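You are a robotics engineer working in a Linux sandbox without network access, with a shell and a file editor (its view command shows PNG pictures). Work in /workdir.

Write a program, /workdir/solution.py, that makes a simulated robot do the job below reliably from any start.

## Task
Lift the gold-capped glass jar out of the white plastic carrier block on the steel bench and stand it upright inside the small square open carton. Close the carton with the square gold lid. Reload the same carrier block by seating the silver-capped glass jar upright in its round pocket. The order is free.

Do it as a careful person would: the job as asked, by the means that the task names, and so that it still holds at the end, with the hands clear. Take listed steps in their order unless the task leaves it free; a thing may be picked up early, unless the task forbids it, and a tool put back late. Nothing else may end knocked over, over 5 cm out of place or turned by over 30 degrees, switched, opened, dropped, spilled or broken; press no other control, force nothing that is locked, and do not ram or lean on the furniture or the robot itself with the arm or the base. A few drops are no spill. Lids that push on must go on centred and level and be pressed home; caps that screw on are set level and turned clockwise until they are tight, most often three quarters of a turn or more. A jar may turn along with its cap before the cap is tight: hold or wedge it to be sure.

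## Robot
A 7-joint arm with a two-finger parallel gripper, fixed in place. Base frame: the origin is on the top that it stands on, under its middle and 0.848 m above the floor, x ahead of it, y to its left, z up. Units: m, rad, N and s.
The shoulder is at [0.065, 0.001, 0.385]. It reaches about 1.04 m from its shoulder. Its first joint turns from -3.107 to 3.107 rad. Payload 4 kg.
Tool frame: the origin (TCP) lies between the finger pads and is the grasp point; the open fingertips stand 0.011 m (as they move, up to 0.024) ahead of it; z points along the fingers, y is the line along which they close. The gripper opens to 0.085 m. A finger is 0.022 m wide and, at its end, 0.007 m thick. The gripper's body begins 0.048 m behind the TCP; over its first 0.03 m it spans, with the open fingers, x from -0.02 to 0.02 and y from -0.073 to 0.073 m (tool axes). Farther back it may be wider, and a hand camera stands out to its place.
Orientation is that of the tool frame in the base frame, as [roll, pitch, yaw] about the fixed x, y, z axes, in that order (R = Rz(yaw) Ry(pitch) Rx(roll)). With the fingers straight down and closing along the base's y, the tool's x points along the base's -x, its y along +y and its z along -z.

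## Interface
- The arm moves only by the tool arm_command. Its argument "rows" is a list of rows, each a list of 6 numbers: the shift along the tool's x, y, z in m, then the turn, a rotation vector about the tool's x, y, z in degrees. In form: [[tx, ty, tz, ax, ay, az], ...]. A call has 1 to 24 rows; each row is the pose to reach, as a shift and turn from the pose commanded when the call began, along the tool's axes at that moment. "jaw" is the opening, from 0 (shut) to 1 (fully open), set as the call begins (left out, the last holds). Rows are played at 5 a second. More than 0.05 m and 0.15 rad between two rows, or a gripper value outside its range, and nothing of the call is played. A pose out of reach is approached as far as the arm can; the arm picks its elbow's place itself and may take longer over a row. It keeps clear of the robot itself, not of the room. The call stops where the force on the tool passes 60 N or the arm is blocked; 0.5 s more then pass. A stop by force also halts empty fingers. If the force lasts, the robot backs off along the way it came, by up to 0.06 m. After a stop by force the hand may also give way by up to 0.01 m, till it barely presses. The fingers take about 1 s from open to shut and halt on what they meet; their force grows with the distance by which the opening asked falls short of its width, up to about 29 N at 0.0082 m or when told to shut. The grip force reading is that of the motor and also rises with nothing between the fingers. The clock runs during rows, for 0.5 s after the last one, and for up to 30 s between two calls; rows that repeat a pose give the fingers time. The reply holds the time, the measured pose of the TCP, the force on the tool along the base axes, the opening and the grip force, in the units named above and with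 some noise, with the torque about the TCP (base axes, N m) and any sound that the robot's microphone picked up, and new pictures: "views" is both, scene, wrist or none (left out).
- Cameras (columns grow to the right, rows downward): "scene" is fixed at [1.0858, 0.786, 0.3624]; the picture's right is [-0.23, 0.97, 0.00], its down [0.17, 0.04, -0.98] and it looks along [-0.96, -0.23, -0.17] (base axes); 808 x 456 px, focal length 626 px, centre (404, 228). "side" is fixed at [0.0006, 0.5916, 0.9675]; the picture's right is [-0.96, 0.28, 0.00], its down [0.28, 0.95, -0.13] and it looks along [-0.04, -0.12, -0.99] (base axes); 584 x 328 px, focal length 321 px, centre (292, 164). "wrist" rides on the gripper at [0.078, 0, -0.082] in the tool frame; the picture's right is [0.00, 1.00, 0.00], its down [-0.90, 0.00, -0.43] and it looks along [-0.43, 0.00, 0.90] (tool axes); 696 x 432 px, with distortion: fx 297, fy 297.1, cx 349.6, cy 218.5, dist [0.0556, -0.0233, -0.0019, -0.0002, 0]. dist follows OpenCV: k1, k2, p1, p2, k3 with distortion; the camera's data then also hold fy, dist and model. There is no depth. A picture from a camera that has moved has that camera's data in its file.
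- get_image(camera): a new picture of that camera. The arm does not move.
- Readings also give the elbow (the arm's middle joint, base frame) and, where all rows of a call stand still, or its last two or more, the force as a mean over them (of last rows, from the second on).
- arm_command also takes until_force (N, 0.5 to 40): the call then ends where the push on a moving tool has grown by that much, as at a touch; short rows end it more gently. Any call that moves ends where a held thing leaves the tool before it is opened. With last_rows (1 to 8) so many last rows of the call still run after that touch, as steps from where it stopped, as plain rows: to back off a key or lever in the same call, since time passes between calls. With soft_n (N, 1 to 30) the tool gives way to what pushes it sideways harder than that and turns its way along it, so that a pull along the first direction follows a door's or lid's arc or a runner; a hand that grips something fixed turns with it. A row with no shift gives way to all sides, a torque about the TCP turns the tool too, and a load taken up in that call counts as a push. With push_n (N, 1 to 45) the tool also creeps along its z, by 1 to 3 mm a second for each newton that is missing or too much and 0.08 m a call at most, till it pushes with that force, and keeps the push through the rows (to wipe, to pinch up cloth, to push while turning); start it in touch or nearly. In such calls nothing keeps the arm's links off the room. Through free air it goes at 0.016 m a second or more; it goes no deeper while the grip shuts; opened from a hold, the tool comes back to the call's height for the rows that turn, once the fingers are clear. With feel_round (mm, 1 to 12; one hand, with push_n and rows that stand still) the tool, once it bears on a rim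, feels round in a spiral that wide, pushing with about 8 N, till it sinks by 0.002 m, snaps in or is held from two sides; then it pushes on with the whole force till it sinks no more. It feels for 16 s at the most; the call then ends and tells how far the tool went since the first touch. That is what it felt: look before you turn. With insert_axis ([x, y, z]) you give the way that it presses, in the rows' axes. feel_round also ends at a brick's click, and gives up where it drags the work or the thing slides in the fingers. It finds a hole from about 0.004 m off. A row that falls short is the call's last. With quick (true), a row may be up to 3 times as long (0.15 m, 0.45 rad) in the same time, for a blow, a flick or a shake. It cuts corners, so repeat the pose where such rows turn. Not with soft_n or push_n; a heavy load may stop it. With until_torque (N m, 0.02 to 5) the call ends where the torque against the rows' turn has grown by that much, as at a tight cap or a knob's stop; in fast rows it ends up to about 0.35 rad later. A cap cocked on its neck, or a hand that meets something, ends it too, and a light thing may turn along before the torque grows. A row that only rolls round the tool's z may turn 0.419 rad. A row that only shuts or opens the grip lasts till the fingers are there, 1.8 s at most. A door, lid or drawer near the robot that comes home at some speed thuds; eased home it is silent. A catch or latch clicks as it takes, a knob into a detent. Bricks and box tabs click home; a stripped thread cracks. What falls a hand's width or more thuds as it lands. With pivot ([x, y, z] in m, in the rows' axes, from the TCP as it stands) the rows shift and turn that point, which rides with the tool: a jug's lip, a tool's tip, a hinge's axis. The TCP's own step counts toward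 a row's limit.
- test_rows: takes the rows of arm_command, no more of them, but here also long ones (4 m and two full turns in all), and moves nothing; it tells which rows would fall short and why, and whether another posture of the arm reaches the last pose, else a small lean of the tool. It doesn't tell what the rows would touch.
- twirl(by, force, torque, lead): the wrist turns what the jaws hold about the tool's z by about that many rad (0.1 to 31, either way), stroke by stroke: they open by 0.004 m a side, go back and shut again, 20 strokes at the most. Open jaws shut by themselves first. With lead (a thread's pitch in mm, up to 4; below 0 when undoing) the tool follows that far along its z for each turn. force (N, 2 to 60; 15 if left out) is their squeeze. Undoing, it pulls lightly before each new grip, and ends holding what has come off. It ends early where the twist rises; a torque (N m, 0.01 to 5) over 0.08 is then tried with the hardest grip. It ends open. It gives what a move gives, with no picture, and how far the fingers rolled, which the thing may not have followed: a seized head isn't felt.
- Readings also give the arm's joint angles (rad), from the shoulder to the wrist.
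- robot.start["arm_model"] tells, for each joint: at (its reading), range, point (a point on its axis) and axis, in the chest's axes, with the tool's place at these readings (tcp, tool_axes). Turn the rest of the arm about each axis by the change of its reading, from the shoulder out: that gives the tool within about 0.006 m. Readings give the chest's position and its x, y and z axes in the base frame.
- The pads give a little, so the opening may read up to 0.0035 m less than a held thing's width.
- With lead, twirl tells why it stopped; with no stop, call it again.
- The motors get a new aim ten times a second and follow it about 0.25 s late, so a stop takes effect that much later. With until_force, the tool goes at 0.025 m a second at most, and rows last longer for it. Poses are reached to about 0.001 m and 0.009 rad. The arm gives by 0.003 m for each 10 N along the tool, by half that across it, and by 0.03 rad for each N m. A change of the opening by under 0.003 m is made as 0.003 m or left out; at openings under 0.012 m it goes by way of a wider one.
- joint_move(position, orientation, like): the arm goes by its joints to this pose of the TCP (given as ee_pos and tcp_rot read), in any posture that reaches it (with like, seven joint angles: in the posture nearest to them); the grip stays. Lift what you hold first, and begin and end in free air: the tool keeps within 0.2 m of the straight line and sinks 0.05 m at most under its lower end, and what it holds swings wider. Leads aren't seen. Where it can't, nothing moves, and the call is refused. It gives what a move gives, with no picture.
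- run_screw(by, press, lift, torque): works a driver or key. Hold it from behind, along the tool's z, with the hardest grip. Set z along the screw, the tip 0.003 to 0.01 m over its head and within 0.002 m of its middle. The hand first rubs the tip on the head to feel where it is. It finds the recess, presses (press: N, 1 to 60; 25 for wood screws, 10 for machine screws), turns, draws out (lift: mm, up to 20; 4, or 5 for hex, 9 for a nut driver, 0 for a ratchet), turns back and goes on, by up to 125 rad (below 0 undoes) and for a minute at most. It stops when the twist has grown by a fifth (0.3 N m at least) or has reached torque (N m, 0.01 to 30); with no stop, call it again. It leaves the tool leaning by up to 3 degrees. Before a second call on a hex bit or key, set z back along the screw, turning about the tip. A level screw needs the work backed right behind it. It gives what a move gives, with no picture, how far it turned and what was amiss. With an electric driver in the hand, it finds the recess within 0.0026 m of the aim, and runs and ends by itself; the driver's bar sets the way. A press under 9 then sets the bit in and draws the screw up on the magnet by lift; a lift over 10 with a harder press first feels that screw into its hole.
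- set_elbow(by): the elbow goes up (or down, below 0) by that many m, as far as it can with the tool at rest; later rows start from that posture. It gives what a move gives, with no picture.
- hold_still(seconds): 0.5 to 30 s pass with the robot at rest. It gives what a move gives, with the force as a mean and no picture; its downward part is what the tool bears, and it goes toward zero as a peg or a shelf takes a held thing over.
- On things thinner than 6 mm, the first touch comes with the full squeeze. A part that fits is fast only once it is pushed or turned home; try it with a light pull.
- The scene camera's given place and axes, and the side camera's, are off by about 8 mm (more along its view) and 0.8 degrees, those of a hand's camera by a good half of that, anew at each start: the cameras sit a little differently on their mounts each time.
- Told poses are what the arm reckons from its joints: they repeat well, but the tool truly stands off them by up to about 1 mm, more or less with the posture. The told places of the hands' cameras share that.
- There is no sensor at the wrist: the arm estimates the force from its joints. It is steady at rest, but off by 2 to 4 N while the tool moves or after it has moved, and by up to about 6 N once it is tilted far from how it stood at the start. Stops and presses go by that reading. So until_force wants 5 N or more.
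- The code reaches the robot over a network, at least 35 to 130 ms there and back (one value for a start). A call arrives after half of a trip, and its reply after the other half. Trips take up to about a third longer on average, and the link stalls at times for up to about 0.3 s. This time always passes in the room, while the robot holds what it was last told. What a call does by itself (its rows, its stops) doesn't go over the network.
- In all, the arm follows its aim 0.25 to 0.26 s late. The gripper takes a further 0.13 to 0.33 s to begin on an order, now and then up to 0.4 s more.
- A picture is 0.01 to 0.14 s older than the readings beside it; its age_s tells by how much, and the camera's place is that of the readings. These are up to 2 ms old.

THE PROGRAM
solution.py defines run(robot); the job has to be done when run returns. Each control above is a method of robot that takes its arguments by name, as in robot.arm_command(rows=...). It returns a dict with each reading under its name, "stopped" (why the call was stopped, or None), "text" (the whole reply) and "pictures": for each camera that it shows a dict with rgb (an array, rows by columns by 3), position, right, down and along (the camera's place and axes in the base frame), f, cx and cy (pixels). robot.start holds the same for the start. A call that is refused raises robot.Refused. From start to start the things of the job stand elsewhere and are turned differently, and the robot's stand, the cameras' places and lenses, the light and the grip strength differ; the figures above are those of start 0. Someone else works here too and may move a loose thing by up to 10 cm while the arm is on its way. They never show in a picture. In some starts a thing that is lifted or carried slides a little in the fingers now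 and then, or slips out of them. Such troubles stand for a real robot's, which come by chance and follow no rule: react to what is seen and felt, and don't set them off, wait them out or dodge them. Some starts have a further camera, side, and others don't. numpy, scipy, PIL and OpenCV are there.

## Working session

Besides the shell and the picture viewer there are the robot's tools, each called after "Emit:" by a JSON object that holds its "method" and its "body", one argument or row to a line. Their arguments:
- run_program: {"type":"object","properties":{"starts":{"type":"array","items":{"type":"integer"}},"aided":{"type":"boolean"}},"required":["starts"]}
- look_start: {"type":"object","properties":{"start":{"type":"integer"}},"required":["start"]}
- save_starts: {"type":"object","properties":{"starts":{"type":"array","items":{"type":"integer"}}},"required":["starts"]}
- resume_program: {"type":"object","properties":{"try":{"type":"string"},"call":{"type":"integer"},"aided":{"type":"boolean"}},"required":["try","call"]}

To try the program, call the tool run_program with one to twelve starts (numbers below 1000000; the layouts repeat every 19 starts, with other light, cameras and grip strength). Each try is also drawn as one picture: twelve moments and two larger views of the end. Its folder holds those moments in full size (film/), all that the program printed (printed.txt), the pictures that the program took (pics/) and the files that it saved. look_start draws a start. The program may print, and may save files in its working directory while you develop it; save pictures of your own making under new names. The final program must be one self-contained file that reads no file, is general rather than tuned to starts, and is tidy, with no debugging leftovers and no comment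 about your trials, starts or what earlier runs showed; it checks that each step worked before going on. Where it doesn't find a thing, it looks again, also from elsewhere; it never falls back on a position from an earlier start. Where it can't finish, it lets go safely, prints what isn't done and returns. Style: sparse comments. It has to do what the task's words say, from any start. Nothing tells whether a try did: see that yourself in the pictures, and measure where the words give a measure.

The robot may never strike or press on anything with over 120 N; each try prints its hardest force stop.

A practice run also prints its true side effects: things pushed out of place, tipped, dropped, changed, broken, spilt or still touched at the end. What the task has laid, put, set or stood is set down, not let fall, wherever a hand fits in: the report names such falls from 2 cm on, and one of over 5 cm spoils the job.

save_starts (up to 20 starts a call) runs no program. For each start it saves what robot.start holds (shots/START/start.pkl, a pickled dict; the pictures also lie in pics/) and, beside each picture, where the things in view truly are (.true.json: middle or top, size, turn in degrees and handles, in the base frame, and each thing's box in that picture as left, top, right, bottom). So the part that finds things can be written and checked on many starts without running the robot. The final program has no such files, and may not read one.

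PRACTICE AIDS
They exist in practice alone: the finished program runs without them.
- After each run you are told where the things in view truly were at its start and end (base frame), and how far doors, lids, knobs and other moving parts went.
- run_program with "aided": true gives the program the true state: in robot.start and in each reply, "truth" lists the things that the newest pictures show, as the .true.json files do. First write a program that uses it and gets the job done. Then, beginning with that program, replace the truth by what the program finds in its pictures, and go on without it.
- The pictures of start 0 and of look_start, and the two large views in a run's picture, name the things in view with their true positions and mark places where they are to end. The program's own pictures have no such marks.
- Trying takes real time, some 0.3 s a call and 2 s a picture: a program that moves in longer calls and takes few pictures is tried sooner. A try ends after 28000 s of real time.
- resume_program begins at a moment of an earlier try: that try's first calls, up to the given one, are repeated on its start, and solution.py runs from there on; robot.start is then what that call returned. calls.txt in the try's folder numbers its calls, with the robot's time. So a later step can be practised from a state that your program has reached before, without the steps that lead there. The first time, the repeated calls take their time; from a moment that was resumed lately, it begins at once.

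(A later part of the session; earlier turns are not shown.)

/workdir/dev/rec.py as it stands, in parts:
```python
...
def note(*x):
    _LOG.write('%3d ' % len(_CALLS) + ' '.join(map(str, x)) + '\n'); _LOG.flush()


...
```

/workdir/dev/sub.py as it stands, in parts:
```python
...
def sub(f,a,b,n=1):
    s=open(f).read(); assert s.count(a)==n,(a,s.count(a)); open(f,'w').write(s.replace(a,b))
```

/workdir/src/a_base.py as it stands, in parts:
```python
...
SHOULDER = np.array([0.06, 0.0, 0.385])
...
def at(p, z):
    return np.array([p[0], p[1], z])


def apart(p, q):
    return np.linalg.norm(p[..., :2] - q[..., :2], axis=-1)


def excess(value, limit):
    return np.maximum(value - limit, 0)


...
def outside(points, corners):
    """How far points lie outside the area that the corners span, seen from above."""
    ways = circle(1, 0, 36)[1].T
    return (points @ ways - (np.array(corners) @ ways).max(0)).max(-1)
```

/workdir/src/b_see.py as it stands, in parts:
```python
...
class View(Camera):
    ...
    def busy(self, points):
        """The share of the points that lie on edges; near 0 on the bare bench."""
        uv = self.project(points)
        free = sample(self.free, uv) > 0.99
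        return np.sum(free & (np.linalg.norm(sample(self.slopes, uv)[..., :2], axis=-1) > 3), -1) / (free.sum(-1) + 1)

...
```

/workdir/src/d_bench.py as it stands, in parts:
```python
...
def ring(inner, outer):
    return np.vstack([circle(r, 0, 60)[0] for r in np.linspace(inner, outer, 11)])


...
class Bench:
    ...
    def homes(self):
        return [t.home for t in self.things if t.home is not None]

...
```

```bash
cd /workdir && cat src/c_arm.py src/d_bench.py
```

```text
from b_see import *  # build: drop

# ---------------------------------------------------------------- the arm


class Setback(Exception):
    """A step did not go as it should."""


class Slipped(Setback):
    """The held thing has left the fingers."""


class Declined(Setback):
    """The robot has refused a call, and nothing has moved."""


def wrist(hand):
    return hand.p - HAND * hand.axes[..., 2]


def strain(hand):
    """Grows as the wrist comes too far from the shoulder or too near, or bends too much; infinite out of reach."""
    way = wrist(hand) - SHOULDER
    d = np.linalg.norm(way, axis=-1)
    inner = np.arccos(np.clip((d ** 2 + FOREARM ** 2 - UPPER_ARM ** 2) / (2 * d * FOREARM), -1, 1))
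    pitch = (np.arcsin(way[..., 2] / d) - inner)[..., None]
    forearm = np.cos(pitch) * unit(radial(wrist(hand))) + np.sin(pitch) * UP
    bend = np.arccos(np.clip(np.sum(forearm * hand.axes[..., 2], -1), -1, 1))
    return np.where((d > 0.729) | (d < 0.26) | (bend > 1.95), np.inf,
                    40 * excess(d, 0.7) + 10 * excess(0.34, d) + 3 * excess(bend, 1.7))


def hand_spheres(width):
    tip, y = fingertip(width), width / 2
    finger = [(0.007, y + 0.0035, tip - 0.004, 0.004), (-0.007, y + 0.0035, tip - 0.004, 0.004),
              (0, y + 0.005, tip - 0.016, 0.011), (0, y + 0.009, tip - 0.032, 0.014),
              (0, max(y + 0.01, 0.03), -0.045, 0.024), (0, 0.048, -0.07, 0.025)]
    body = [(0, 0, -0.085, 0.04), (0, 0, -0.12, 0.043), (0, 0, -0.16, 0.047), (0, 0, -0.2, 0.048),
            (0, 0, -0.25, 0.05), (0, 0, -0.31, 0.055), (0.078, 0, -0.095, 0.032), (0.055, 0, -0.17, 0.045),
            (-0.038, 0, -0.1, 0.021)]
    return np.array([(x, side * y, z, r) for x, y, z, r in finger for side in (-1, 1)] + body)


class Arm:
    """pose is where the hand is meant to be, aim what the robot's rows count from, and hand what it reads."""

    def __init__(self, robot):
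        self.robot, self.reply = robot, robot.start
        self.model = {name: np.array(value) for name, value in robot.start['arm_model'].items()}
        self.mount = np.zeros(6)
        self.pose = self.aim = self.hand

    @property
    def hand(self):
        return Pose(self.reply['ee_pos'], Rotation.from_euler('xyz', self.reply['tcp_rot']).as_matrix())

    @property
    def angles(self):
        return np.array(self.reply['joint angles'])

    @property
    def width(self):
        return self.reply['width']

    def chain(self, angles):
        """The places of the joints and the hand's pose at these angles."""
        model = self.model
        points, axes = np.vstack([model['point'], model['tcp']]), model['tool_axes'].T
        for k in reversed(range(len(angles))):
            spin = turn(model['axis'][k] * (angles[k] - model['at'][k]))
            points[k + 1:] = points[k] + (points[k + 1:] - points[k]) @ spin.T
            axes = spin @ axes
        points += self.reply['chest position']
        return points[:-1], Pose(points[-1], axes)

    def posture(self, goal):
        """Joint angles for the pose: elbow up, clear of the mast, and the wrist far from its limits."""
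        def errors(angles):
            joints, hand = self.chain(angles)
            links = np.linspace(joints[[1, 3]], joints[[3, 5]], 9).reshape(-1, 3)
            return np.r_[(hand.p - goal.p) / 0.001, (hand.axes - goal.axes).ravel() / 0.01,
                         angles[2::2] * [1, 0.3, 0.3], 0.2 * (angles - self.angles)[4:],
                         excess(0.115, apart(links, np.array(MAST))) / 0.01]

        facing = min(radial(wrist(goal)), radial(MAST) - 0.6)
        fits = [least_squares(errors, [facing, 1, 0, 1.2, 0, bend, 0], bounds=0.97 * self.model['range'].T, ftol=1e-3)
                for bend in (0.8, -0.8)]
        return min(fits, key=lambda fit: fit.cost).x

    def call(self, control, **arguments):
        """Tells whether the arm was stopped on its way."""
        try:
            self.reply = getattr(self.robot, control)(**arguments)
        except self.robot.Refused as refusal:
            raise Declined(f'the robot refused a move ({refusal})') from refusal
        self.pose = self.aim = self.hand
        stop = self.reply['stopped'] or ''
        if stop: note('  STOP', stop[:110], self.hand.p, self.reply['force'], self.reply.get('sound', ''))  # dev
        if 'left the tool' in stop:
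            raise Slipped('it slipped out of the fingers')
        return bool(stop)

    def play(self, poses, **options):
        steps = self.aim.inverse() @ stack(poses)
        rows = np.c_[steps.p, Rotation.from_matrix(steps.axes).as_rotvec(degrees=True)].tolist()
        stopped, goal, hand = self.call('arm_command', rows=rows, **options), poses[-1], self.hand
        note('  play', goal.p, (hand.p - goal.p) * 1e3, self.reply['force'], self.width, self.reply['gripper_force'], self.reply.get('sound', ''))  # dev
        if not stopped and np.linalg.norm(goal.p - hand.p) < 0.003:
            spin = Rotation.from_matrix(goal.axes @ hand.axes.T).as_rotvec()
            self.pose, self.aim = goal, Pose((hand.p + goal.p) / 2, turn(spin / 2) @ hand.axes)
        return stopped

    def move(self, goal, step=0.02, rest=0):
        """Goes straight to the goal."""
        for _ in range(4):
            if self.play((self.pose.towards(goal, step) + [goal] * rest)[:24]):
                raise Setback('the arm was stopped on its way')
            if np.linalg.norm(self.hand.p - goal.p) < 0.003 and np.abs(self.hand.axes - goal.axes).max() < 0.03:
                return
        raise Setback('the arm did not get there')

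    def rise(self, z):
        """Goes straight up to that height, or as far as the arm can."""
        lifts = np.arange(z - self.pose.p[2], 0.005, -0.01)
        lifts = lifts[strain(self.pose.raised(lifts)) < 1]
        if len(lifts):
            self.play(self.pose.towards(self.pose.raised(lifts[0]), 0.03)[:24])

    def route(self, angles):
        """Joint angles on the way to these; every fifth is a stop, since longer joint moves stray from the line."""
        stops = int(np.abs(angles - self.angles).max() / 0.33) + 1
        return np.linspace(self.angles, angles, 5 * stops + 1)

    def bend(self, angles, hand):
        if self.call('joint_move', position=hand.p.tolist(), like=angles.tolist(),
                     orientation=Rotation.from_matrix(hand.axes).as_euler('xyz').tolist()):
            raise Setback('the arm was stopped on its way')

    def follow(self, route, hands):
        """Goes by the joints, which keeps the elbow up; straight where the robot finds no such way."""
        for k in range(5, len(route), 5):
            try:
                self.bend(route[k], hands[k])
            except Declined:
                note('  declined', hands[k].p, route[k].round(2))  # dev
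                self.move(hands[k])
        note('  follow', len(route) // 5, self.hand.p, np.round(self.angles, 2), np.abs(self.angles - route[-1]).max().round(2), self.reply['time_s'])  # dev

    def swing(self, goal):
        """Goes to a pose high above the bench; failing the direct way, by one that the robot finds."""
        route = self.route(self.posture(goal))
        try:
            self.follow(route, [self.chain(angles)[1] for angles in route])
        except Setback:
            self.bend(route[-1], goal)

    def pass_mast(self, bearing):
        """If the robot's mast stands between the arm and that direction, folds the arm back to get past it."""
        mast = radial(MAST)
        if self.angles[0] > mast > bearing:
            for angles in np.array([[mast + 0.6, *FOLDED], [bearing - 0.3, *FOLDED], [bearing - 0.3, *UNFOLDED]]):
                self.bend(angles, self.chain(angles)[1])

    def stay(self, rows, **options):
        """Keeps still; gives the force on the tool."""
        before = self.pose, self.aim
        if not self.call('arm_command', rows=[[0.0] * 6] * rows, **options):
            self.pose, self.aim = before
        return np.array(self.reply.get('mean force', self.reply['force']))

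    def feel(self, goal, force):
        """Moves slowly until something pushes back; gives the distance left to the goal."""
        way = goal.p - self.pose.p
        way /= np.linalg.norm(way) + 1e-9
        idle, left = self.stay(2), np.inf
        for _ in range(6):
            poses = self.pose.towards(goal, 0.004)[:24]
            stopped = self.play(poses, until_force=force)
            if not stopped:
                self.pose = self.aim = poses[-1]
            before, left = left, (goal.p - self.hand.p) @ way
            if left < 0.001 or (not stopped and len(poses) < 24):
                break
            # The force reading drifts in motion, so a touch has to last or to recur at the same place.
            if stopped and (before - left < 0.0007 or (idle - self.stay(2)) @ way > 0.4 * force):
                break
        return max(left, 0)

    def jaw(self, width):
        self.stay(1, jaw=float(min(width / JAW, 1)))
        note('  jaw', width, self.width, self.reply['gripper_force'])  # dev

    def squeeze(self):
        """The grip force, averaged against its noise."""
        forces = [self.reply['gripper_force']]
        for _ in range(2):
            self.stay(1)
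            forces.append(self.reply['gripper_force'])
        note('  squeeze', forces)  # dev
        return np.mean(forces)

    def look(self):
        self.stay(2, views='wrist')
        view = View(self.reply['pictures']['wrist'], self.mount)
        view.hide_fingers(self.hand, self.width)
        return view
from c_arm import *  # build: drop

# ---------------------------------------------------------------- what stands where


class Thing:
    """pose is that of the middle of its top; while it is not found, that is where to look first.
    home is where it was first seen, seat the thing that it sits in or on."""

    def __init__(self, name, shape, z, solid=None):
        self.name, self.shape, self.solid = name, shape, solid
        self.pose, self.home, self.seat = Pose(z * UP), None, None
        self.found = self.checked = False
        self.sightings, self.tries, self.searches = [], 0, 0
        self.turns = stack([standing(0 * UP, a) for a in np.arange(0, 6.28, shape.period or rad(10))])

    @property
    def top(self):
        return self.pose.p

    @property
    def z(self):
        return self.pose.p[2]

    @property
    def yaw(self):
        return np.arctan2(self.pose.axes[1, 0], self.pose.axes[0, 0])

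    @property
    def hull(self):
        return self.pose.points(self.solid.hull)

    @property
    def upright(self):
        return self.pose.lean < 0.01


def ring(inner, outer):
    return np.vstack([circle(r, 0, 60)[0] for r in np.linspace(inner, outer, 11)])


def in_a_row(view, sighting):
    """Whether a box has a twin right beside it, as the cells of a tray have."""
    twins = [s for s in view.find(BOX, sighting.z, sighting.top, 0.075, 5) if s.score > 0.5 and s.share > 0.6]
    offsets = [np.sort(np.abs((s.top - sighting.top) @ turn(sighting.yaw * UP))) for s in twins]
    return any(across < 0.006 and along > 0.05 for _, across, along in offsets)


def credible(view, sighting, share):
    shape, top, reach = sighting.shape, sighting.top, np.linalg.norm(sighting.local)
    return (sighting.score > (0.8 if shape is LID else 0.62) and sighting.share > share
            and abs(sighting.height - sighting.z) < 0.005 + 0.1 * reach ** 2
            and (shape is not LID or view.tint(top + ring(0.005, 0.03)) > view.tint(top + ring(0.07, 0.09)) + 15))


def crossing(sightings):
    """The point nearest to the sightings' rays, and how far it lies from them."""
    rays = [s.camera.axes @ s.local / np.linalg.norm(s.local) for s in sightings]
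    lines = [(np.eye(3) - np.outer(r, r), s.camera.eye) for r, s in zip(rays, sightings)]
    point = np.linalg.pinv(sum(across for across, _ in lines)) @ sum(across @ eye for across, eye in lines)
    return point, max(np.linalg.norm(across @ (point - eye)) for across, eye in lines)


def rank(views, shape, z):
    """Groups of sightings in several wide views that may be one lone thing of that shape, the likeliest first."""
    found = [v.find(shape, z, v.cast((v.lens['cx'], 0.8 * v.lens['cy']), z), 0.42, 16 if shape is CAP else 8)
             for v in views]
    found = [[s for s in f if s.score > 0.5 and s.share > 0.5 and apart(s.top, SHOULDER) < 1.05] for f in found]
    around, ranked = ring(shape.size + 0.008, shape.size + 0.028), []
    alone = {s: s.score - 0.6 * v.busy(at(s.top, 0.6 * z) + around) for v, f in zip(views, found) for s in f}
    for seed in alone:
        group = [max(near, key=lambda s: s.score) for f in found
                 if (near := [s for s in f if apart(s.top, seed.top) < 0.015])]
        if any(set(group) & set(other) for _, other in ranked):
            continue
        point, miss = crossing(group) if len(group) > 1 else (at(seed.top, z + 0.02), 0)
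        ranked.append((np.mean([alone[s] for s in group]) - 8 * abs(point[2] - z) - 20 * miss, group))
    ranked.sort(key=lambda r: -r[0])
    note('rank', z, [(round(m, 2), len(g), g[-1].top[:2].round(3).tolist()) for m, g in ranked[:3]])  # dev
    return [group for merit, group in ranked[:3] if merit > max(0.4, ranked[0][0] - 0.15)]


def novelties(before, after, around):
    """Places where the later views show edges that the earlier ones did not, the nearest first."""
    line = np.linspace(-0.4, 0.4, 201)
    grid = at(around, 0.03) + np.stack(np.meshgrid(line, line, [0], indexing='ij'), -1)[:, :, 0]
    total, weight = 0, 0.5
    for old, new in zip(before, after):
        was, now = (np.minimum(np.linalg.norm(v.slopes, axis=2), 6) for v in (old, new))
        free = sample(new.free, new.project(grid)) * sample(old.free, old.project(grid))
        fresh = sample(now, new.project(grid)) - sample(ndimage.maximum_filter(was, 5), old.project(grid))
        total, weight = total + free * excess(fresh, 0.5), weight + free
    change = ndimage.gaussian_filter(total / weight, 6)
    peaks = grid[(change == ndimage.maximum_filter(change, 21)) & (change > 0.08)]
    return sorted(peaks, key=lambda p: apart(p, around))


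def lid_bearing(pictures):
    """The direction in which the fixed cameras show the gold lid, if they do."""
    found = []
    for picture in pictures.values():
        view = View(picture, np.zeros(6))
        mask = (view.yellow > np.median(view.yellow) + 20).astype(np.uint8)
        _, _, stats, middles = cv2.connectedComponentsWithStats(mask)
        for k in np.argsort(-stats[:, 4])[1:10]:
            spot = view.cast(middles[k], LID_H / 2)
            if stats[k, 4] > 60 and 0.25 < apart(spot, SHOULDER) < 1.1:
                found += [s for s in view.find(LID, LID_H, spot, 0.06, 2) if s.score > 0.6 and s.share > 0.8]
    return radial(max(found, key=lambda s: s.score).top) if found else None


class Bench:
    """Keeps track of the things, and moves the hand among them."""

    def __init__(self, robot):
< truncated lines 323-338 >
...eat, self.silver.seat)
        self.carton.shape = BOX if self.carton in seats else EMPTY_BOX
        self.carrier.shape = LOADED_CARRIER if self.carrier in seats else EMPTY_CARRIER

    def lose(self, thing, why):
        self.put(thing, thing.pose, found=False)
        return Setback(f'the {thing.name} {why}')

    def seated(self, thing, target):
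        z = JAR_SEATED if target is self.carrier else LID_SEATED if thing is self.lid else JAR_H + BOX_FLOOR
        return standing(at(target.top, z), target.yaw)

    def homes(self):
        return [t.home for t in self.things if t.home is not None]

    def blocks(self, *without):
        out = [MAST, PLATE]
        for t in self.things:
            if not t.found or t in without or (self.held and t is self.held.thing):
                continue
            x, y, z = t.top
            if not t.upright:
                middle = t.hull.mean(0)
                out.append((*middle[:2], 0, 0, 0, apart(t.hull, middle).max(), t.hull[:, 2].max()))
            elif t is self.carrier:
                out += [(x, y, t.yaw, BASE_L / 2, BASE_W / 2, 0, BASE_H + 0.003), (x, y, 0, 0, 0, COLLAR_R, z)]
            elif t.shape is CAP:
                out.append((x, y, 0, 0, 0, JAR_R, z))
            else:
                half = (LID_W if t is self.lid else BOX_W) / 2
                out.append((x, y, t.yaw, half, half, 0, z))
        return out

    def walls(self):
        """The blocks, but with the carton and the pocket's mouth hollow."""
        carton, carrier, out = self.carton, self.carrier, self.blocks(self.carton, self.carrier)
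        if carton.found:
            out += [(*(carton.top + (BOX_W / 2 - 0.0015) * unit(a))[:2], a, 0.0015, BOX_W / 2, 0, BOX_H)
                    for a in carton.yaw + np.arange(4) * np.pi / 2]
        if carrier.found:
            x, y, _ = carrier.top
            out += [(x, y, carrier.yaw, BASE_L / 2, BASE_W / 2, 0, BASE_H), (x, y, 0, 0, 0, COLLAR_R, COLLAR_H - 0.016)]
            out += [(x, y, 0, 0, 0, 0.005, z) for x, y, z in carrier.pose.points(circle(0.035, 0, 10, rad(100))[0])]
        return out

    def spheres(self):
        hand = hand_spheres(self.arm.width)
        return np.vstack([hand, self.held.spheres()]) if self.held else hand

    def effort(self, hands, width, *without):
        """How awkward these poses are: reach, room for the hand, and a wrist that strays from the things' area."""
        spheres = hand_spheres(width)
        possible = (hands.lean > rad(109)) & (lowest(hands, spheres) > 0.001)
        cost, hands = np.full(possible.shape, np.inf), hands[possible]
        gap = clearance(hands, spheres, self.blocks(*without))
        swing = np.arccos(np.clip(np.sum(hands.ahead * unit(radial(hands.p)), -1), -1, 1))
        cost[possible] = (np.maximum(strain(hands), strain(hands.raised(0.05))) + 0.5 * swing ** 2
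                          + 0.3 * (np.pi - hands.lean) + np.where(gap < 0.002, np.inf, 100 * excess(0.02, gap))
                          + 60 * excess(outside(wrist(hands), [SHOULDER] + self.homes()), 0.15))
        return cost

    def travel(self, goal):
        """Goes to the goal by the lowest way that is clear: up, across and down."""
        arm, spheres, blocks = self.arm, self.spheres(), self.blocks()
        here = arm.pose
        near = apart(here.p, goal.p) < 0.14 and np.abs(here.axes - goal.axes).max() < 0.2
        if near:
            way, ends = stack([here] + here.towards(goal, 0.005)), stack([here, goal])
            margin = min(0.012, clearance(ends, spheres, blocks).min() - 0.002)
            floor = min(0.04, lowest(ends, spheres).min() - 0.002)
        else:
            route = arm.route(arm.posture(goal))
            way, margin, floor = stack([arm.chain(q)[1] for q in route[:-1]] + [goal]), 0.025, 0.065
        lifts = np.mgrid[0:0.2:0.01, 0:0.2:0.01].reshape(2, -1).T
        ways = way.raised(np.linspace(*lifts.T, len(way.p)).T)
        faults = (excess(margin, clearance(ways, spheres, blocks)) + excess(floor, lowest(ways, spheres))
                  + 0.001 * np.isinf(strain(ways)))
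        k = np.argmin(lifts.sum(1) + 100 * faults.sum(1))
        note('travel', near, lifts[k], round(faults[k].sum(), 3))  # dev
        if lifts[k, 0]:
            arm.move(here.raised(lifts[k, 0]))
        if not near:
            arm.follow(route, ways[k])
        elif lifts[k, 1]:
            arm.move(ways[k][-1])
        arm.move(goal, 0.012, rest=1)

    def look(self):
        self.view = self.arm.look()
        if self.held:
            self.held.check(self.view)
        return self.view

    def vantage(self, thing, near, lift):
        """A clear pose, turned like near and close to it, from which the hand's camera sees the thing."""
        back, side, up = np.mgrid[-0.04:0.241:0.02, -0.12:0.121:0.04, lift:lift + 0.221:0.02].reshape(3, -1)
        shifts = np.outer(-back, near.ahead) + np.outer(side, near.axes[:, 1]) + np.outer(up, UP)
        hands = near.shifted(shifts)
        surround = circle(0.75 * thing.shape.size + 0.012, 0, 12)[0]
        points = thing.pose.points(np.vstack([thing.shape.points[::3], surround]))
        as_now = self.view.hand.points((points - hands.p[:, None]) @ near.axes)
        hidden = 1 - sample(self.view.free, self.view.project(as_now)).mean(1)
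        spheres = self.spheres()
        gap = np.minimum(clearance(hands, spheres, self.blocks()), lowest(hands, spheres) - 0.04)
        cost = (np.linalg.norm(shifts * [1, 1, 2 if self.held else 1], axis=1) + np.abs(side) + 1.5 * hidden
                + 100 * excess(0.011, gap) + 0.02 * strain(hands))
        if np.isinf(cost.min()):
            raise Setback(f'the {thing.name} is out of reach')
        return hands[cost.argmin()]

    def overhead(self, spot, reach, swing, tilt=rad(15)):
        """A pose, turned about as asked, whose camera is that far from the spot and looks at it."""
        swings, tilts = rad(np.mgrid[-60:61:7.5, 15:66:5].reshape(2, -1))
        hands = Pose(spot, [frame(radial(spot) + s, t) for s, t in zip(swings, tilts)])
        hands = hands @ Pose([0.24 * reach - 0.078, 0, 0.083 - 0.97 * reach])
        cost = self.effort(hands, JAW) + 2 * (np.abs(swings - swing) + np.abs(tilts - tilt))
        if np.isinf(cost.min()):
            raise Setback('a place to look at is out of reach')
        return hands[cost.argmin()]

    def sighting(self, thing, radius, share):
        """The upright thing in the newest picture, within that radius of where it was."""
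        found = self.view.find(thing.shape, thing.z, thing.top, radius, 2 if radius < 0.02 else 8)
        note('spot', thing.name, radius, [(s.top[:2].round(4).tolist(), round(s.score, 2), round(s.share, 2), round((s.height - s.z) * 1e3, 1)) for s in found[:2]])  # dev
        others = [t.top for t in self.things if t is not thing and t.shape is thing.shape and t.found]
        for seen in found:
            doubtful = thing is self.carton and not (thing.found and apart(seen.top, thing.top) < 0.012)
            if credible(self.view, seen, share) and all(apart(seen.top, p) > 0.03 for p in others):
                if not (doubtful and in_a_row(self.view, seen)):
                    return seen
        return None

    def spot(self, thing, radius=0.012, share=0.6):
        """Updates the thing from the newest picture; gives how far it has moved, infinity if it isn't seen."""
        seen = self.sighting(thing, radius, share)
        if not seen:
            return np.inf
        moved = apart(seen.top, thing.top)
        if thing.shape.period:
            moved += abs(wrap(seen.yaw - thing.yaw, thing.shape.period)) * thing.shape.size
        if moved > 0.007:
            thing.sightings = []
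            for other in self.things:
                if (other.checked and other.seat is thing) or (thing.checked and thing.seat is other):
                    other.pose, other.sightings = other.pose.shifted(seen.top - thing.top), []
        self.record(thing, [seen])
        return moved

    def record(self, thing, sightings):
        if not thing.sightings:
            self.groups.append(thing.sightings)
        thing.sightings += sightings
        if not self.held:
            calibrate(self.arm.mount, self.groups[:30])
        last = thing.sightings[-1]
        thing.pose = standing(last.top, last.yaw if thing.shape.period else thing.yaw)

    def observe(self, thing, near, lift=0.0):
        """Finds the upright thing again from close by; gives how far it has moved."""
        for higher, back, radii in ((0, 0, (0.012, 0.13)), (0.14, 0.04, (0.012, 0.15))):
            self.travel(self.vantage(thing, near.shifted(-back * near.ahead), lift + higher))
            self.look()
            for radius in radii:
                if np.isfinite(moved := self.spot(thing, radius)):
                    return moved
        raise self.lose(thing, 'is not where it was')

    def survey(self, bearing):
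        """Three wide views of the bench in that direction, from well above everything."""
        self.arm.pass_mast(bearing)
        self.arm.rise(0.47)
        self.wide = []
        for reach, side, swing in ((0.48, 0.12, -10), (0.55, -0.07, 20), (0.65, 0.08, -5)):
            place = at(SHOULDER, 0.47) + reach * unit(bearing) + side * unit(bearing + np.pi / 2)
            self.arm.swing(Pose(place, frame(bearing + rad(swing), rad(28))))
            self.wide.append(self.look())

    def discover(self, things):
        """Finds these things standing upright anywhere on the bench."""
        bearing = self.bearing
        for offset in (0, 20, -20, 65, -65):
            things = [t for t in things if not t.found]
            if not things:
                break
            self.survey(bearing + rad(offset))
            guesses = {thing: rank(self.wide, thing.shape, thing.z) for thing in things}
            if not self.first and any(guesses.values()):
                self.first, self.bearing = self.wide, bearing + rad(offset)
            for thing in filter(guesses.get, things):
                thing.sightings, thing.found = [], True
                self.record(thing, guesses[thing][0])
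            for k, thing in enumerate(filter(guesses.get, things)):
                thing.found = False
                self.verify(thing, guesses[thing], rad(35) * (-1) ** k)
            note('mount', self.arm.mount * 1e3, [(t.name, t.top, np.degrees(t.yaw).round()) for t in self.things])  # dev
        if self.carrier.found and self.gold.home is None:
            self.gold.pose = self.seated(self.gold, self.carrier)
            self.gold.home, self.gold.found = self.carrier.top, True

    def verify(self, thing, groups, swing):
        """Looks closely at the places where the thing may stand until it is seen at one."""
        for group in groups:
            thing.pose = standing(group[-1].top, group[-1].yaw)
            for side in (swing, -swing):
                self.travel(self.overhead(thing.top, 0.26, side))
                self.look()
                if any(np.isfinite(self.spot(thing, radius)) for radius in (0.012, 0.13)):
                    thing.found, thing.home = True, thing.top if thing.home is None else thing.home
                    return
            thing.sightings.clear()
            thing.sightings = []

    def identify(self, thing, spot, views):
        """Score and pose of a jar or the lid at rest near the spot; from 0.58 on the score leaves no doubt."""
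        solid = thing.solid
        near = [t for t in self.things if t.found and t.upright and apart(t.top, spot) < 0.16]
        for other in near if thing.shape is CAP else ():
            if other.shape in (EMPTY_BOX, EMPTY_CARRIER):
                seat = self.seated(thing, other)
                score, pose = solid.anneal(views, seat[None], (0.002, 0.001, 0.0005), [])
                note('  seat', other.name, round(score, 2), np.degrees(pose.lean).round())  # dev
                if score > 0.65 and np.linalg.norm(pose.p - seat.p) < 0.006:
                    return score, seat
            # Other things' edges can pass for part of a jar.
            for view in views:
                found = [s for s in view.find(other.shape, other.z, other.top, 0.012, 2) if s.score > 0.5]
                view.discount(other.shape, standing(found[0].top, found[0].yaw) if found else other.pose)
        score, pose = solid.locate(views, spot, self.walls(), thing.pose.axes[:, 2])
        crowded = distance(pose.points(solid.hull), self.blocks()).min() < 0.01
        expected = np.linalg.norm(pose.p - thing.top) < 0.015 and pose.axes[:, 2] @ thing.pose.axes[:, 2] > 0.9
        note('examine', thing.name, spot, round(score, 2), crowded, pose.p, np.degrees(pose.lean).round())  # dev
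        return score + 0.1 * expected - (0.2 if thing is self.lid else 0.05 * crowded), pose

    def examine(self, thing, spot):
        """Looks at the spot from three sides."""
        views = []
        for swing, tilt in ((-45, 45), (45, 45), (0, 15)):
            self.travel(self.overhead(at(spot, 0.05), 0.26, rad(swing), rad(tilt)))
            views.append(self.look())
        for target in (self.carton, self.carrier):
            if target.found and apart(target.top, spot) < 0.12 and np.isinf(self.spot(target)):
                self.spot(target, 0.13)
        return self.identify(thing, spot, views)

    def seek(self, thing):
        """Finds a jar or the lid again, where the bench looks changed or where it was last."""
        self.survey(self.bearing)
        spots = [p for p in novelties(self.first, self.wide, thing.top) if apart(p, SHOULDER) < 1.05][:5]
        if apart(thing.top, thing.home) < 0.06 or thing.hull[:, 2].min() < 0.01:
            spots.insert(0, thing.top)
        note('novel', np.round(spots, 3).tolist())  # dev
        tried, best, pose = [], 0.43, None
        for spot in spots + [thing.top]:
            if best < 0.58 and all(apart(spot, p) > 0.04 for p in tried):
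                tried.append(spot)
                best, pose = max((best, pose), self.examine(thing, spot), key=lambda fit: fit[0])
        if pose is None:
            return
        self.put(thing, pose)
        if pose.lean < rad(7):
            z = thing.solid.height if pose.p[2] < thing.solid.height + 0.004 else pose.p[2]
            self.put(thing, standing(at(pose.p, z), thing.yaw))
            for target in (self.carton, self.carrier):
                seat = self.seated(thing, target)
                if apart(seat.p, pose.p) < 0.007 and abs(seat.p[2] - pose.p[2]) < 0.004:
                    self.put(thing, seat, target)

    def find_all(self):
        missing = [t for t in self.things if not t.found and t.searches < 2]
        self.discover([t for t in missing if not t.seat and (t.home is None or not t.solid)])
        for thing in missing:
            if not thing.found and thing.solid and thing.home is not None:
                self.seek(thing)
            thing.searches = 0 if thing.found else thing.searches + 1
```

```bash
cd /workdir && cat src/e_job.py
```

```text
from d_bench import *  # build: drop

# ---------------------------------------------------------------- the job


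class Grip:
    """A hold on a thing: the hand's pose in the thing's frame, and the thing's width between the pads."""

    def __init__(self, thing, pose, width):
        self.thing, self.pose, self.width = thing, pose, width

    def hands(self, pose):
        """The poses of the hand for the thing in that pose, whichever way round it is taken."""
        return pose @ self.thing.turns @ self.pose

    def nearest(self, pose, hand):
        hands = self.hands(pose)
        return hands[np.sum(hands.axes * hand.axes, (1, 2)).argmax()]

    def load(self, hand):
        return hand @ self.pose.inverse()

    def spheres(self):
        corners = self.pose.inverse().points(self.thing.solid.hull)
        return np.c_[corners, np.zeros(len(corners))]

    def check(self, view):
        """Follows the thing if it has slid or turned in the fingers."""
        shape, load, across = self.thing.shape, self.load(view.hand), view.hand.axes[:, 1]

        def place(v):
            return Pose(load.p + v[0] * view.hand.ahead + v[1] * across + v[2] * UP, turn(v[3] * across) @ load.axes)

        spread = [0.003, 0.001, 0.003, 0.05]
        best = view.settle(shape, place, [np.zeros(4)], spread)
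        score = view.match(shape, place(best))[0]
        if score < 0.8 or np.linalg.norm(best[:3]) > 0.001:
            starts = [(x, 0, z, a) for x in np.arange(-4, 5) * 0.002 for z in np.arange(-7, 4) * 0.002
                      for a in rad(np.arange(-24, 25, 8))]
            other = view.settle(shape, place, starts, spread)
            if view.match(shape, place(other))[0] > score + 0.03:
                best, score = other, view.match(shape, place(other))[0]
        note('held', self.thing.name, round(score, 2), best[:3] * 1e3, np.degrees(best[3]).round(1))  # dev
        if score < 0.55:
            raise Setback(f'the {self.thing.name} no longer sits right in the fingers')
        if np.linalg.norm(best[:3]) > 0.001 or abs(best[3]) > rad(3):
            self.pose = place(best).inverse() @ view.hand
        view.hide(self.load(view.hand).points(self.thing.solid.hull), 5)


def grasp(top, az, tilt, width, depth):
    """The pose at which the pads' lowest corners reach that deep down an upright thing's sides."""
    axes = frame(az, tilt)
    behind = 0.011 * np.cos(2 * tilt) * (1 - 0.5 * np.sin(2 * tilt))
    return Pose(top - behind * unit(az) - depth * UP - fingertip(width) * axes[:, 2] + 0.011 * axes[:, 0], axes)


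def body_grips(thing):
    """Grips from all sides with their costs: deep or shallow across the thing, and on a jar also by its ends."""
    width, height = thing.solid.width, thing.solid.height
    kinds = [(0, width, height / 2, 0.012, 0), (0.5, width, min(height / 2, CAP_H / 2), 0.003, 0)]
    if thing.shape is CAP:
        kinds.append((1, height, height / 2, 0.012, np.pi / 2))
    for cost, across, depth, beyond, roll in kinds:
        for tilt in rad(np.arange(-180, 180, 15)):
            # Edge first, the lid is held near that edge, or it would jam between the fingers' links.
            back = 0.02 * np.sign(tilt) if thing.shape is LID and abs(np.cos(tilt)) < 0.7 else 0
            anchor = Pose([-back, 0, -depth], turn([roll, 0, 0]) @ frame(0, tilt))
            yield cost + 50 * abs(back), Grip(thing, anchor @ Pose((beyond - fingertip(across)) * UP), across)


def cheapest(cost, poses):
    index = np.unravel_index(np.argmin(cost), cost.shape)
    return cost[index], poses[index]


class Job(Bench):
    def __init__(self, robot):
        super().__init__(robot)
        self.steps = ((self.gold, self.carton), (self.silver, self.carrier), (self.lid, self.carton))
        self.misses, self.turned, self.trouble = [], 0.0, None

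    def reaching(self, hands, thing, run_up):
        """The effort of these poses together with a straight approach of that length."""
        return (self.effort(hands, JAW, thing) + self.effort(hands @ Pose(-run_up * UP), JAW, thing)) / 2

    def taking(self, grip, run_up=0.0):
        """Cost and pose for that grip on the thing where it is; places where the fingers were stopped cost more."""
        hands = grip.hands(grip.thing.pose)
        cost = self.reaching(hands, grip.thing, run_up)
        cost[clearance(hands, hand_spheres(grip.width), self.blocks(grip.thing)) < 0] = np.inf
        for miss in self.misses:
            cost += 4 * (apart(hands.p, miss.p) < 0.03) * (np.abs(hands.axes[..., 1] @ miss.axes[:, 1]) > 0.9)
        return cheapest(cost, hands)

    def giving(self, grip, target):
        hands = grip.hands(self.seated(grip.thing, target))
        inside = [t for t in self.things if t.seat is target]
        return cheapest(self.effort(hands, JAW, grip.thing, target, *inside), hands)

    def top_grips(self, thing):
        # The gold jar is held high, since the fingers do not fit into the carton.
        width, depth = thing.solid.width, {self.gold: 0.012, self.lid: 0.013, self.silver: 0.016}[thing]
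        return [Grip(thing, grasp(0 * UP, 0, tilt, width, depth), width) for tilt in TILTS]

    def stands(self, thing, within=0.004):
        self.look()
        return self.spot(thing, share=0.3) < within

    def close(self, grip):
        """Shuts the fingers; the card lid bears only a light squeeze."""
        arm = self.arm
        for touched in filter(None, (grip.thing, grip.thing.seat)):
            touched.sightings = []
        if grip.thing is not self.lid:
            arm.jaw(grip.width - 0.006)
            return arm.width > grip.width - 0.0045
        for short in (0.0009, 0.001, 0.0012):
            arm.jaw(grip.width + 0.0035)
            arm.jaw(grip.width - short)
            if arm.squeeze() > 0.7:
                return True
        return False

    def let_go(self):
        self.held = None
        self.arm.jaw(self.arm.width + 0.012)
        self.arm.move(self.arm.pose.raised(0.03), 0.012)
        self.arm.jaw(JAW)

    def pick(self, grip, hand):
        """Lifts an upright thing; false if it has moved meanwhile or the fingers did not get round it."""
        arm, thing = self.arm, grip.thing
        if self.observe(thing, hand, 0.06) > 0.01:
            return False
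        self.travel(grip.nearest(thing.pose, hand).raised(0.027))
        if not self.stands(thing):
            return False
        hand = grip.nearest(thing.pose, hand)
        arm.move(hand.raised(0.019))
        if arm.feel(hand, 8) > 0.003:
            self.misses.append(hand)
        elif self.stands(thing) and self.close(grip) and self.stands(thing, 0.007):
            thing.sightings[-1].grip = arm.hand
            self.record(thing, [])
            note('gripped', (arm.hand.inverse() @ thing.pose).p * 1e3, arm.mount * 1e3)  # dev
            grip.pose = thing.pose.inverse() @ arm.hand
            self.held, deep = grip, thing.seat is self.carrier
            self.put(thing, thing.pose)
            grip.check(self.view)
            arm.move(arm.pose.raised(0.04 if deep else 0.02), 0.01)
            return True
        self.let_go()
        return False

    def has_left(self, target):
        """Whether a new look, past the held thing, shows that the target has been moved."""
        score, share = self.look().match(target.shape, target.pose)
        note('above', round(score, 2), round(share, 2))  # dev
        if share > 0.3:
            return score < 0.4
        seen = self.sighting(target, 0.13, 0.45)
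        return bool(seen) and apart(seen.top, target.top) > 0.02

    def insert(self, target, depth):
        """Lowers the held thing by that much; true if it is home. A jar may catch on the low rim in the
        gaps of the carrier's collar, and is then eased and tried a little to either side."""
        arm, grip = self.arm, self.held
        for shift in (0, 0.001, -0.001, 0.0015, -0.0015):
            seat = self.seated(grip.thing, target)
            goal = grip.nearest(seat.shifted(shift * target.pose.axes[:, 1]), arm.pose)
            short = excess(BOX_H + 0.0015, lowest(goal, hand_spheres(arm.width))) if grip.thing is self.gold else -0.001
            arm.move(goal.raised(depth + 0.004), 0.01, rest=1)
            arm.feel(goal.raised(short), 9)
            target.sightings = []
            if self.has_left(target) and self.spot(target, share=0.3) > 0.012:
                return False
            load = grip.load(arm.hand)
            depth = load.p[2] - seat.p[2]
            note('in', shift, load.p - seat.p, np.degrees(load.lean).round(1))  # dev
            if depth < short + 0.005 and load.lean < rad(7):
                return True
            if target is not self.carrier or depth > 0.02 or self.spot(target, share=0.3) > 0.012:
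                break
        return False

    def place(self, target):
        """Brings the held thing into its seat, and lets go once it is home."""
        arm, grip = self.arm, self.held
        thing = grip.thing
        depth = target.z + thing.solid.height - self.seated(thing, target).p[2]
        for _ in range(4):
            cost, hand = self.giving(grip, target)
            if np.isinf(cost):
                raise Setback(f'the {target.name} is out of reach')
            if self.observe(target, hand.raised(depth), 0.014) > 0.01:
                continue
            above = grip.nearest(self.seated(thing, target), hand).raised(depth + 0.012)
            self.travel(above)
            if self.has_left(target):
                continue
            if self.insert(target, depth):
                self.put(thing, self.seated(thing, target), target)
                return self.let_go()
            arm.move(arm.pose.raised(above.p[2] - arm.pose.p[2]), 0.01)
        raise Setback(f'the {thing.name} did not go home')

    def rests(self, thing):
        """Poses on the bare bench for the thing, with their costs, which include the regrips to stand it up."""
        line = np.arange(-0.3, 0.3, 0.035)
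        spots = at(np.mean(self.homes(), 0), 0) + np.array([(x, y, 0) for x in line for y in line])
        spots = spots[outside(spots, self.homes()) < 0.03]
        cost = (10 * np.median([v.busy(spots[:, None] + ring(0.01, 0.07)) for v in self.wide], 0)
                + 60 * excess(0.085, distance(spots, self.blocks(thing))) + apart(spots, thing.top))
        best = np.argsort(cost + 10 * excess(apart(spots, SHOULDER), 0.6))[:20]
        sides = [turn([0, a, 0]) for a in rad([0, 90, -90, 180])]
        poses = stack([standing(spots[k], yaw) @ Pose(-(thing.solid.hull @ side[2]).min() * UP, side)
                       for k in best for side in sides for yaw in rad(np.arange(0, 360, 15))])
        cost = np.repeat(cost[best], len(poses.p) // len(best))
        holds = [(extra, poses @ standing(0 * UP, half) @ grip.pose)
                 for extra, grip in body_grips(thing) for half in (0, np.pi)]
        efforts = [(extra + self.reaching(hands, thing, RUN_UP), self.effort(hands, JAW, thing))
                   for extra, hands in holds]
        total = np.where(poses.lean < 1, cost, np.inf)
        for _ in range(2):
            onward = np.min([take + (total + give).min() for take, give in efforts], 0)
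            total = np.minimum(total, cost + 1 + onward)
        return total, poses

    def resting(self, grip, rests):
        cost, poses = rests
        return cheapest(cost + self.effort(poses @ grip.pose, JAW, grip.thing), poses)

    def set_down(self):
        """Sets the held thing down on a free spot, upright if the hand can turn that far."""
        grip = self.held
        cost, rest = self.resting(grip, self.rests(grip.thing))
        note('rest', round(cost, 2), rest.p, np.degrees(rest.lean).round())  # dev
        if np.isinf(cost):
            return self.lower()
        self.travel((rest @ grip.pose).raised(0.025))
        self.arm.feel((rest @ grip.pose).raised(-0.002), 8)
        self.put(grip.thing, rest, found=False)
        self.let_go()

    def lower(self):
        """Lowers the held thing right where it is until something bears it, and lets go."""
        arm, grip = self.arm, self.held
        arm.feel(arm.pose.raised(-lowest(arm.pose, self.spheres())), 8)
        self.put(grip.thing, grip.load(arm.hand), found=False)
        self.let_go()

    def right(self, thing):
        """Takes a thing that lies, leans or stands badly, and sets it down better."""
        arm, rests, options = self.arm, self.rests(thing), []
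        for extra, grip in body_grips(thing):
            cost, hand = self.taking(grip, RUN_UP)
            if np.isfinite(cost):
                options.append((cost + extra + self.resting(grip, rests)[0], grip, hand))
        cost, grip, hand = min(options, key=lambda o: o[0], default=(np.inf, None, None))
        if np.isinf(cost):
            return self.drag(thing)
        note('right', thing.name, round(cost, 2), hand.p, hand.axes[:, 2], hand.axes[:, 1], grip.pose.p, grip.width)  # dev
        self.misses.append(hand)
        self.travel(hand @ Pose(-RUN_UP * UP))
        score = thing.solid.match([self.look()], thing.pose[None], 1.5)[0]
        note('  there', round(score, 2))  # dev
        if score < 0.2:
            raise self.lose(thing, 'is not where it was')
        if arm.feel(hand, 8) < 0.005 and self.close(grip):
            self.held = grip
            self.misses.pop()
            self.put(thing, thing.pose)
            arm.move(arm.pose.raised(0.03), 0.01)
            return self.set_down()
        arm.jaw(JAW)
        arm.move(hand @ Pose(-RUN_UP * UP), 0.012)
        raise self.lose(thing, 'could not be gripped')

    def press(self, spots, force, thing, *below):
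        """Sets the shut fingertips down on the thing at the handiest of these spots; gives the height of the touch."""
        hands = stack([grasp(spot, radial(spot) + swing, tilt, 0, 0) for spot in spots
                       for swing in rad(np.arange(-60, 61, 15)) for tilt in TILTS])
        cost, hand = cheapest(self.effort(hands, 0, thing, *below), hands)
        if np.isinf(cost):
            raise Setback(f'the {thing.name} is out of reach')
        self.arm.jaw(0)
        self.travel(hand.raised(thing.hull[:, 2].max() + 0.015 - lowest(hand, hand_spheres(0))))
        self.arm.feel(hand.raised(-0.006), force)
        note('pressed', lowest(self.arm.hand, hand_spheres(0)).round(4), self.arm.reply['force'])  # dev
        return lowest(self.arm.hand, hand_spheres(0))

    def drag(self, thing):
        """Slides a thing that the fingers cannot get round towards free bench nearer to the robot."""
        middle, blocks, ways = thing.hull.mean(0), self.blocks(thing), circle(0.06, 0, 24)[0]
        gaps = distance(thing.hull + np.multiply.outer([0, 0.3, 0.6, 1], ways)[:, :, None], blocks).min(-1)
        cost = (excess(0.07, gaps[-1]) + excess(outside(middle + ways, self.homes()), 0)
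                + 2 * excess(apart(middle + ways, SHOULDER), 0.75))
        cost[gaps.min(0) < np.minimum(gaps[0], 0.01) - 0.002] = np.inf
        if np.isinf(cost.min()) or distance(middle[None], blocks) < -0.01:
            thing.tries = TRIES
            raise Setback(f'the {thing.name} is stuck')
        way = ways[cost.argmin()]
        note('drag', way)  # dev
        self.press(middle + circle(0.02 if thing is self.lid else 0, 0, 8)[0] @ thing.pose.axes.T, 6, thing)
        self.put(thing, thing.pose.shifted(way), found=False)
        start = self.arm.hand.raised(-0.003)
        self.arm.play(start.towards(start.shifted(way), 0.006))
        self.arm.move(self.arm.hand.raised(0.04))

    def turn_carton(self):
        """Turns the carton a little between the open fingers, so that the lid can be brought square to it."""
        arm, carton = self.arm, self.carton
        if self.observe(carton, self.overhead(carton.top, 0.2, 0)) > 0.01:
            return
        before = carton.yaw
        askew = wrap(before - radial(carton.top), np.pi / 2)
        sense, by = -np.sign(askew), min(abs(askew), rad(20) - self.turned)
        # The open fingers pass the carton 15 degrees off square, and touch it at 24.
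        headings = radial(carton.top) + askew + sense * np.array([rad(15), rad(24) + by, rad(12) + by])
        ways = stack([stack([grasp(carton.top, az, tilt, JAW, 0.014) for az in headings]) for tilt in TILTS])
        cost, hands = cheapest(self.effort(ways, JAW, carton, self.gold).max(1), ways)
        if np.isinf(cost) or by < rad(4):
            raise Setback('the carton is out of reach')
        self.travel(hands[0].raised(0.03))
        if self.stands(carton) and arm.feel(hands[0], 8) < 0.004:
            arm.move(hands[1], 0.008, rest=1)
            arm.move(hands[2], 0.008)
        arm.move(arm.pose.raised(0.04), 0.012)
        carton.sightings = []
        self.observe(carton, arm.pose)
        self.turned += abs(wrap(carton.yaw - before, np.pi / 2))
        note('turned', np.degrees([askew, self.turned]).round(), carton.top)  # dev

    def confirm(self, thing, target):
        """Makes sure that the thing is home, and presses the lid down."""
        view = self.overhead(thing.top, 0.2, rad(15) * (thing.tries % 3 - 1))
        self.observe(thing, view)
        if thing is self.lid:
            touch = self.press([thing.top], 10, thing, target, self.gold)
            self.arm.move(self.arm.pose.raised(0.04))
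            self.arm.jaw(JAW)
            self.observe(thing, self.arm.pose, 0.03)
            home = abs(touch - thing.z + 0.002) < 0.006
        else:
            if np.isinf(self.spot(target, share=0.5)):
                self.observe(target, view)
            home = apart(thing.top, target.top) < (0.004 if target is self.carrier else 0.008)
        note('confirm', thing.name, home, round(thing.sightings[-1].height - thing.z, 4))  # dev
        if not home or abs(thing.sightings[-1].height - thing.z) > 0.005:
            raise self.lose(thing, 'is not home')
        thing.checked = True

    def advance(self, thing, target):
        """Does the next thing that brings this step on."""
        self.arm.jaw(JAW)
        if thing.seat is target:
            return self.confirm(thing, target)
        if not thing.upright:
            return self.right(thing)
        options = [(self.giving(grip, target)[0], *self.taking(grip), grip) for grip in self.top_grips(thing)]
        if np.isinf(min(o[0] for o in options)):
            if thing is not self.lid:
                raise Setback(f'the {target.name} is out of reach')
            return self.turn_carton()
        give, take, hand, grip = min(options, key=lambda o: o[0] + o[1])
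        note('plan', thing.name, round(take, 2), round(give, 2), hand.axes[:, 2])  # dev
        if give + take > min(o[0] for o in options) + 5:
            return self.drag(thing) if thing is self.lid else self.right(thing)
        if self.pick(grip, hand):
            self.place(target)

    def undone(self):
        return [(thing, target) for thing, target in self.steps if not (thing.seat is target and thing.checked)]

    def next_step(self):
        gold_in = self.steps[0] not in self.undone()
        pocket_free = not self.gold.found or apart(self.gold.top, self.carrier.top) > 0.05
        for thing, target in self.undone():
            ready = {self.gold: True, self.silver: pocket_free, self.lid: gold_in}[thing]
            if ready and thing.found and target.found and thing.tries < TRIES:
                thing.tries += 1
                return thing, target
        return None

    def work(self):
        while True:
            if self.held:
                self.set_down()
            self.find_all()
            step = self.next_step()
            if step:
                self.advance(*step)
            elif all(t.found or t.searches >= 2 for t in self.things):
                return

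    def recover(self):
        trouble, self.trouble = self.trouble, None
        if self.held and isinstance(trouble, Slipped):
            self.put(self.held.thing, self.held.load(self.arm.hand), found=False)
            self.held = None
            self.arm.jaw(JAW)
        for thing in self.things:
            thing.found = thing.found and thing.upright
        self.arm.rise(self.arm.pose.p[2] + 0.03)

    def finish(self):
        if self.held:
            self.lower()
        self.arm.rise(0.25)

    def persist(self, action, attempts):
        for _ in range(attempts):
            try:
                if self.trouble:
                    self.recover()
                return action()
            except Setback as setback:
                note('SETBACK', setback)  # dev
                self.trouble = setback


def run(robot):
    job = Job(robot)
    job.persist(job.work, 20)
    job.persist(job.finish, 3)
    for thing, target in job.undone():
        print(f'Not done: the {thing.name} is not confirmed in its place at the {target.name}.')
```

```bash
cd /workdir && sed -n 108,135p src/d_bench.py && cat dev/sub.py && ls dev && cat dev/x_askew.py && ls runs | tail -12
```

```text
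                found += [s for s in view.find(LID, LID_H, spot, 0.06, 2) if s.score > 0.6 and s.share > 0.8]
    return radial(max(found, key=lambda s: s.score).top) if found else None


class Bench:
    """Keeps track of the things, and moves the hand among them."""

    def __init__(self, robot):
        self.arm = Arm(robot)
        self.carrier = Thing('carrier block', LOADED_CARRIER, COLLAR_H)
        self.carton = Thing('carton', EMPTY_BOX, BOX_H)
        self.lid = Thing('lid', LID, LID_H, lid_solid())
        self.gold = Thing('gold-capped jar', CAP, JAR_SEATED, jar_solid())
        self.silver = Thing('silver-capped jar', CAP, JAR_H, jar_solid())
        self.things = (self.lid, self.carton, self.carrier, self.gold, self.silver)
        self.gold.seat, self.gold.checked = self.carrier, True
        self.groups, self.first, self.wide, self.view, self.held = [], [], [], None, None
        self.bearing = lid_bearing(robot.start['pictures'])
        if self.bearing is None:
            self.bearing = radial(self.arm.hand.p)

    def put(self, thing, pose, seat=None, found=True):
        thing.pose, thing.seat, thing.found, thing.checked, thing.sightings = pose, seat, found, False, []
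        seats = (self.gold.seat, self.silver.seat)
        self.carton.shape = BOX if self.carton in seats else EMPTY_BOX
        self.carrier.shape = LOADED_CARRIER if self.carrier in seats else EMPTY_CARRIER

    def lose(self, thing, why):
A,B,C,D,E=['/workdir/src/'+f for f in ('a_base.py','b_see.py','c_arm.py','d_bench.py','e_job.py')]
def sub(f,a,b,n=1):
    s=open(f).read(); assert s.count(a)==n,(a,s.count(a)); open(f,'w').write(s.replace(a,b))
dims.py
dv.py
e1.py
e2.py
e3.py
e4.py
e40.py
e41.py
e42.py
e43.py
e44.py
e45.py
e46.py
e47.py
e48.py
mem.py
mkcases.py
mkset.py
pic.py
post.py
rec.py
solid.py
sub.py
t1.py
t10.py
t11.py
t12.py
t13.py
t14.py
t15.py
t16.py
t17.py
t18.py
t19.py
t2.py
t20.py
t21.py
t22.py
t2b.py
t3.py
t4.py
t5.py
t6.py
t7.py
t8.py
t9.py
x_a.py
x_askew.py
x_cycle.py
x_drop.py
x_droplid.py
x_flip.py
x_idle.py
x_jm.py
x_lean.py
x_lid.py
x_probe.py
x_seat.py
x_survey.py

_ins = Job.insert
def _askew(self, target, depth):
    n = getattr(self, 'bad', 0)
    if self.held.thing is not self.lid or n >= 2: return _ins(self, target, depth)
    self.bad = n + 1
    k = int(abs(self.arm.mount[0]) * 1e6) % 4
    off = (0.008, 0.02)[n] * unit(target.yaw + k * np.pi / 2 + 0.5 * n)
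    note('DROP', off)
    self.arm.move(self.arm.pose.shifted(off).raised(-0.008), 0.01)
    return True
Job.insert = _askew
040_start407
041_start407
042_start407
043_start220
043_start240
043_start407
044_start209
044_start240
044_start407
045_start401
045_start405
045_start408
```

```bash
cd /workdir/dev && cat mem.py && cat rec.py && python3 - <<'E'
from sub import *
sub(E, """        cost = (excess(0.07, gaps[-1]) + excess(outside(middle + ways, self.homes()), 0)
                + 2 * excess(apart(middle + ways, SHOULDER), 0.75))
""", """        ahead = at(middle, 0) + 1.3 * ways[:, None] + ring(0.01, 0.05)
        clutter = np.min([np.median([v.busy(ahead) for v in views], 0) for views in (self.first, self.wide)], 0)
        cost = (excess(0.07, gaps[-1]) + excess(outside(middle + ways, self.homes()), 0) + 0.4 * clutter
                + 2 * excess(apart(middle + ways, SHOULDER), 0.75))
        note('clutter', clutter.round(2).tolist(), (cost - 0.4 * clutter).round(3).tolist())  # dev
""")
E
```

```text
"""Replays a recorded try offline and prints the peak memory."""
import pickle, resource, sys, time, runpy, os
run, = sys.argv[1:2]
start, calls = pickle.load(open(f'/workdir/runs/{run}/calls.pkl', 'rb'))
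base = rss()
class Refused(Exception): pass
class R:
    Refused = Refused
    def __init__(s): s.start, s.k, s.off = start, 0, 0
    def __getattr__(s, n):
        def f(**k):
            name, args, out = calls[s.k]; s.k += 1
            if name != n: print('diverged at', s.k); raise SystemExit
            if s.k % 30 == 0: print(s.k, rss(), resource.getrusage(0).ru_maxrss // 1024, round(time.process_time()), flush=True)
            if 'refused' in out: raise Refused(out['refused'])
            return out
        return f
os.chdir('/workdir/tmp')
g = runpy.run_path(sys.argv[2] if len(sys.argv) > 2 else '/workdir/solution.py')
print('base', base, 'imports', rss())
r = R()
try: g.get('_run', g['run'])(r)
finally: print('calls', r.k, 'of', len(calls), 'peak MB', resource.getrusage(0).ru_maxrss // 1024, 'cpu', round(time.process_time()))


import pickle as _pk, traceback as _tb
np.set_printoptions(precision=4, suppress=True, linewidth=250, legacy='1.25')
_LOG = open('log.txt', 'w'); _CALLS = []; _PAST = []
if 'RESUME' in globals():
    _START, _PAST = _pk.load(open(f'/workdir/runs/{RESUME[0]}/calls.pkl', 'rb')); _PAST = _PAST[:RESUME[1]]


def note(*x):
    _LOG.write('%3d ' % len(_CALLS) + ' '.join(map(str, x)) + '\n'); _LOG.flush()


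class _Rec:
    def __init__(s, r): s.r, s.start, s.Refused = r, (_START if _PAST else r.start), r.Refused
    def __getattr__(s, n):
        def f(**k):
            if len(_CALLS) < len(_PAST):
                name, _, out = _PAST[len(_CALLS)]; assert name == n, 'replay diverged'
                _CALLS.append((n, k, out))
                if 'refused' in out: raise s.Refused(out['refused'])
                return out
            try: out = getattr(s.r, n)(**k)
            except s.Refused as e: _CALLS.append((n, k, {'refused': str(e)})); raise
            _CALLS.append((n, k, out)); return out
        return f


_run = run


def run(robot):
    try: _run(_Rec(robot))
    except Exception: note(_tb.format_exc()); print(_tb.format_exc()[-300:])
    finally: _pk.dump((_START if _PAST else robot.start, _CALLS), open('calls.pkl', 'wb'))
```

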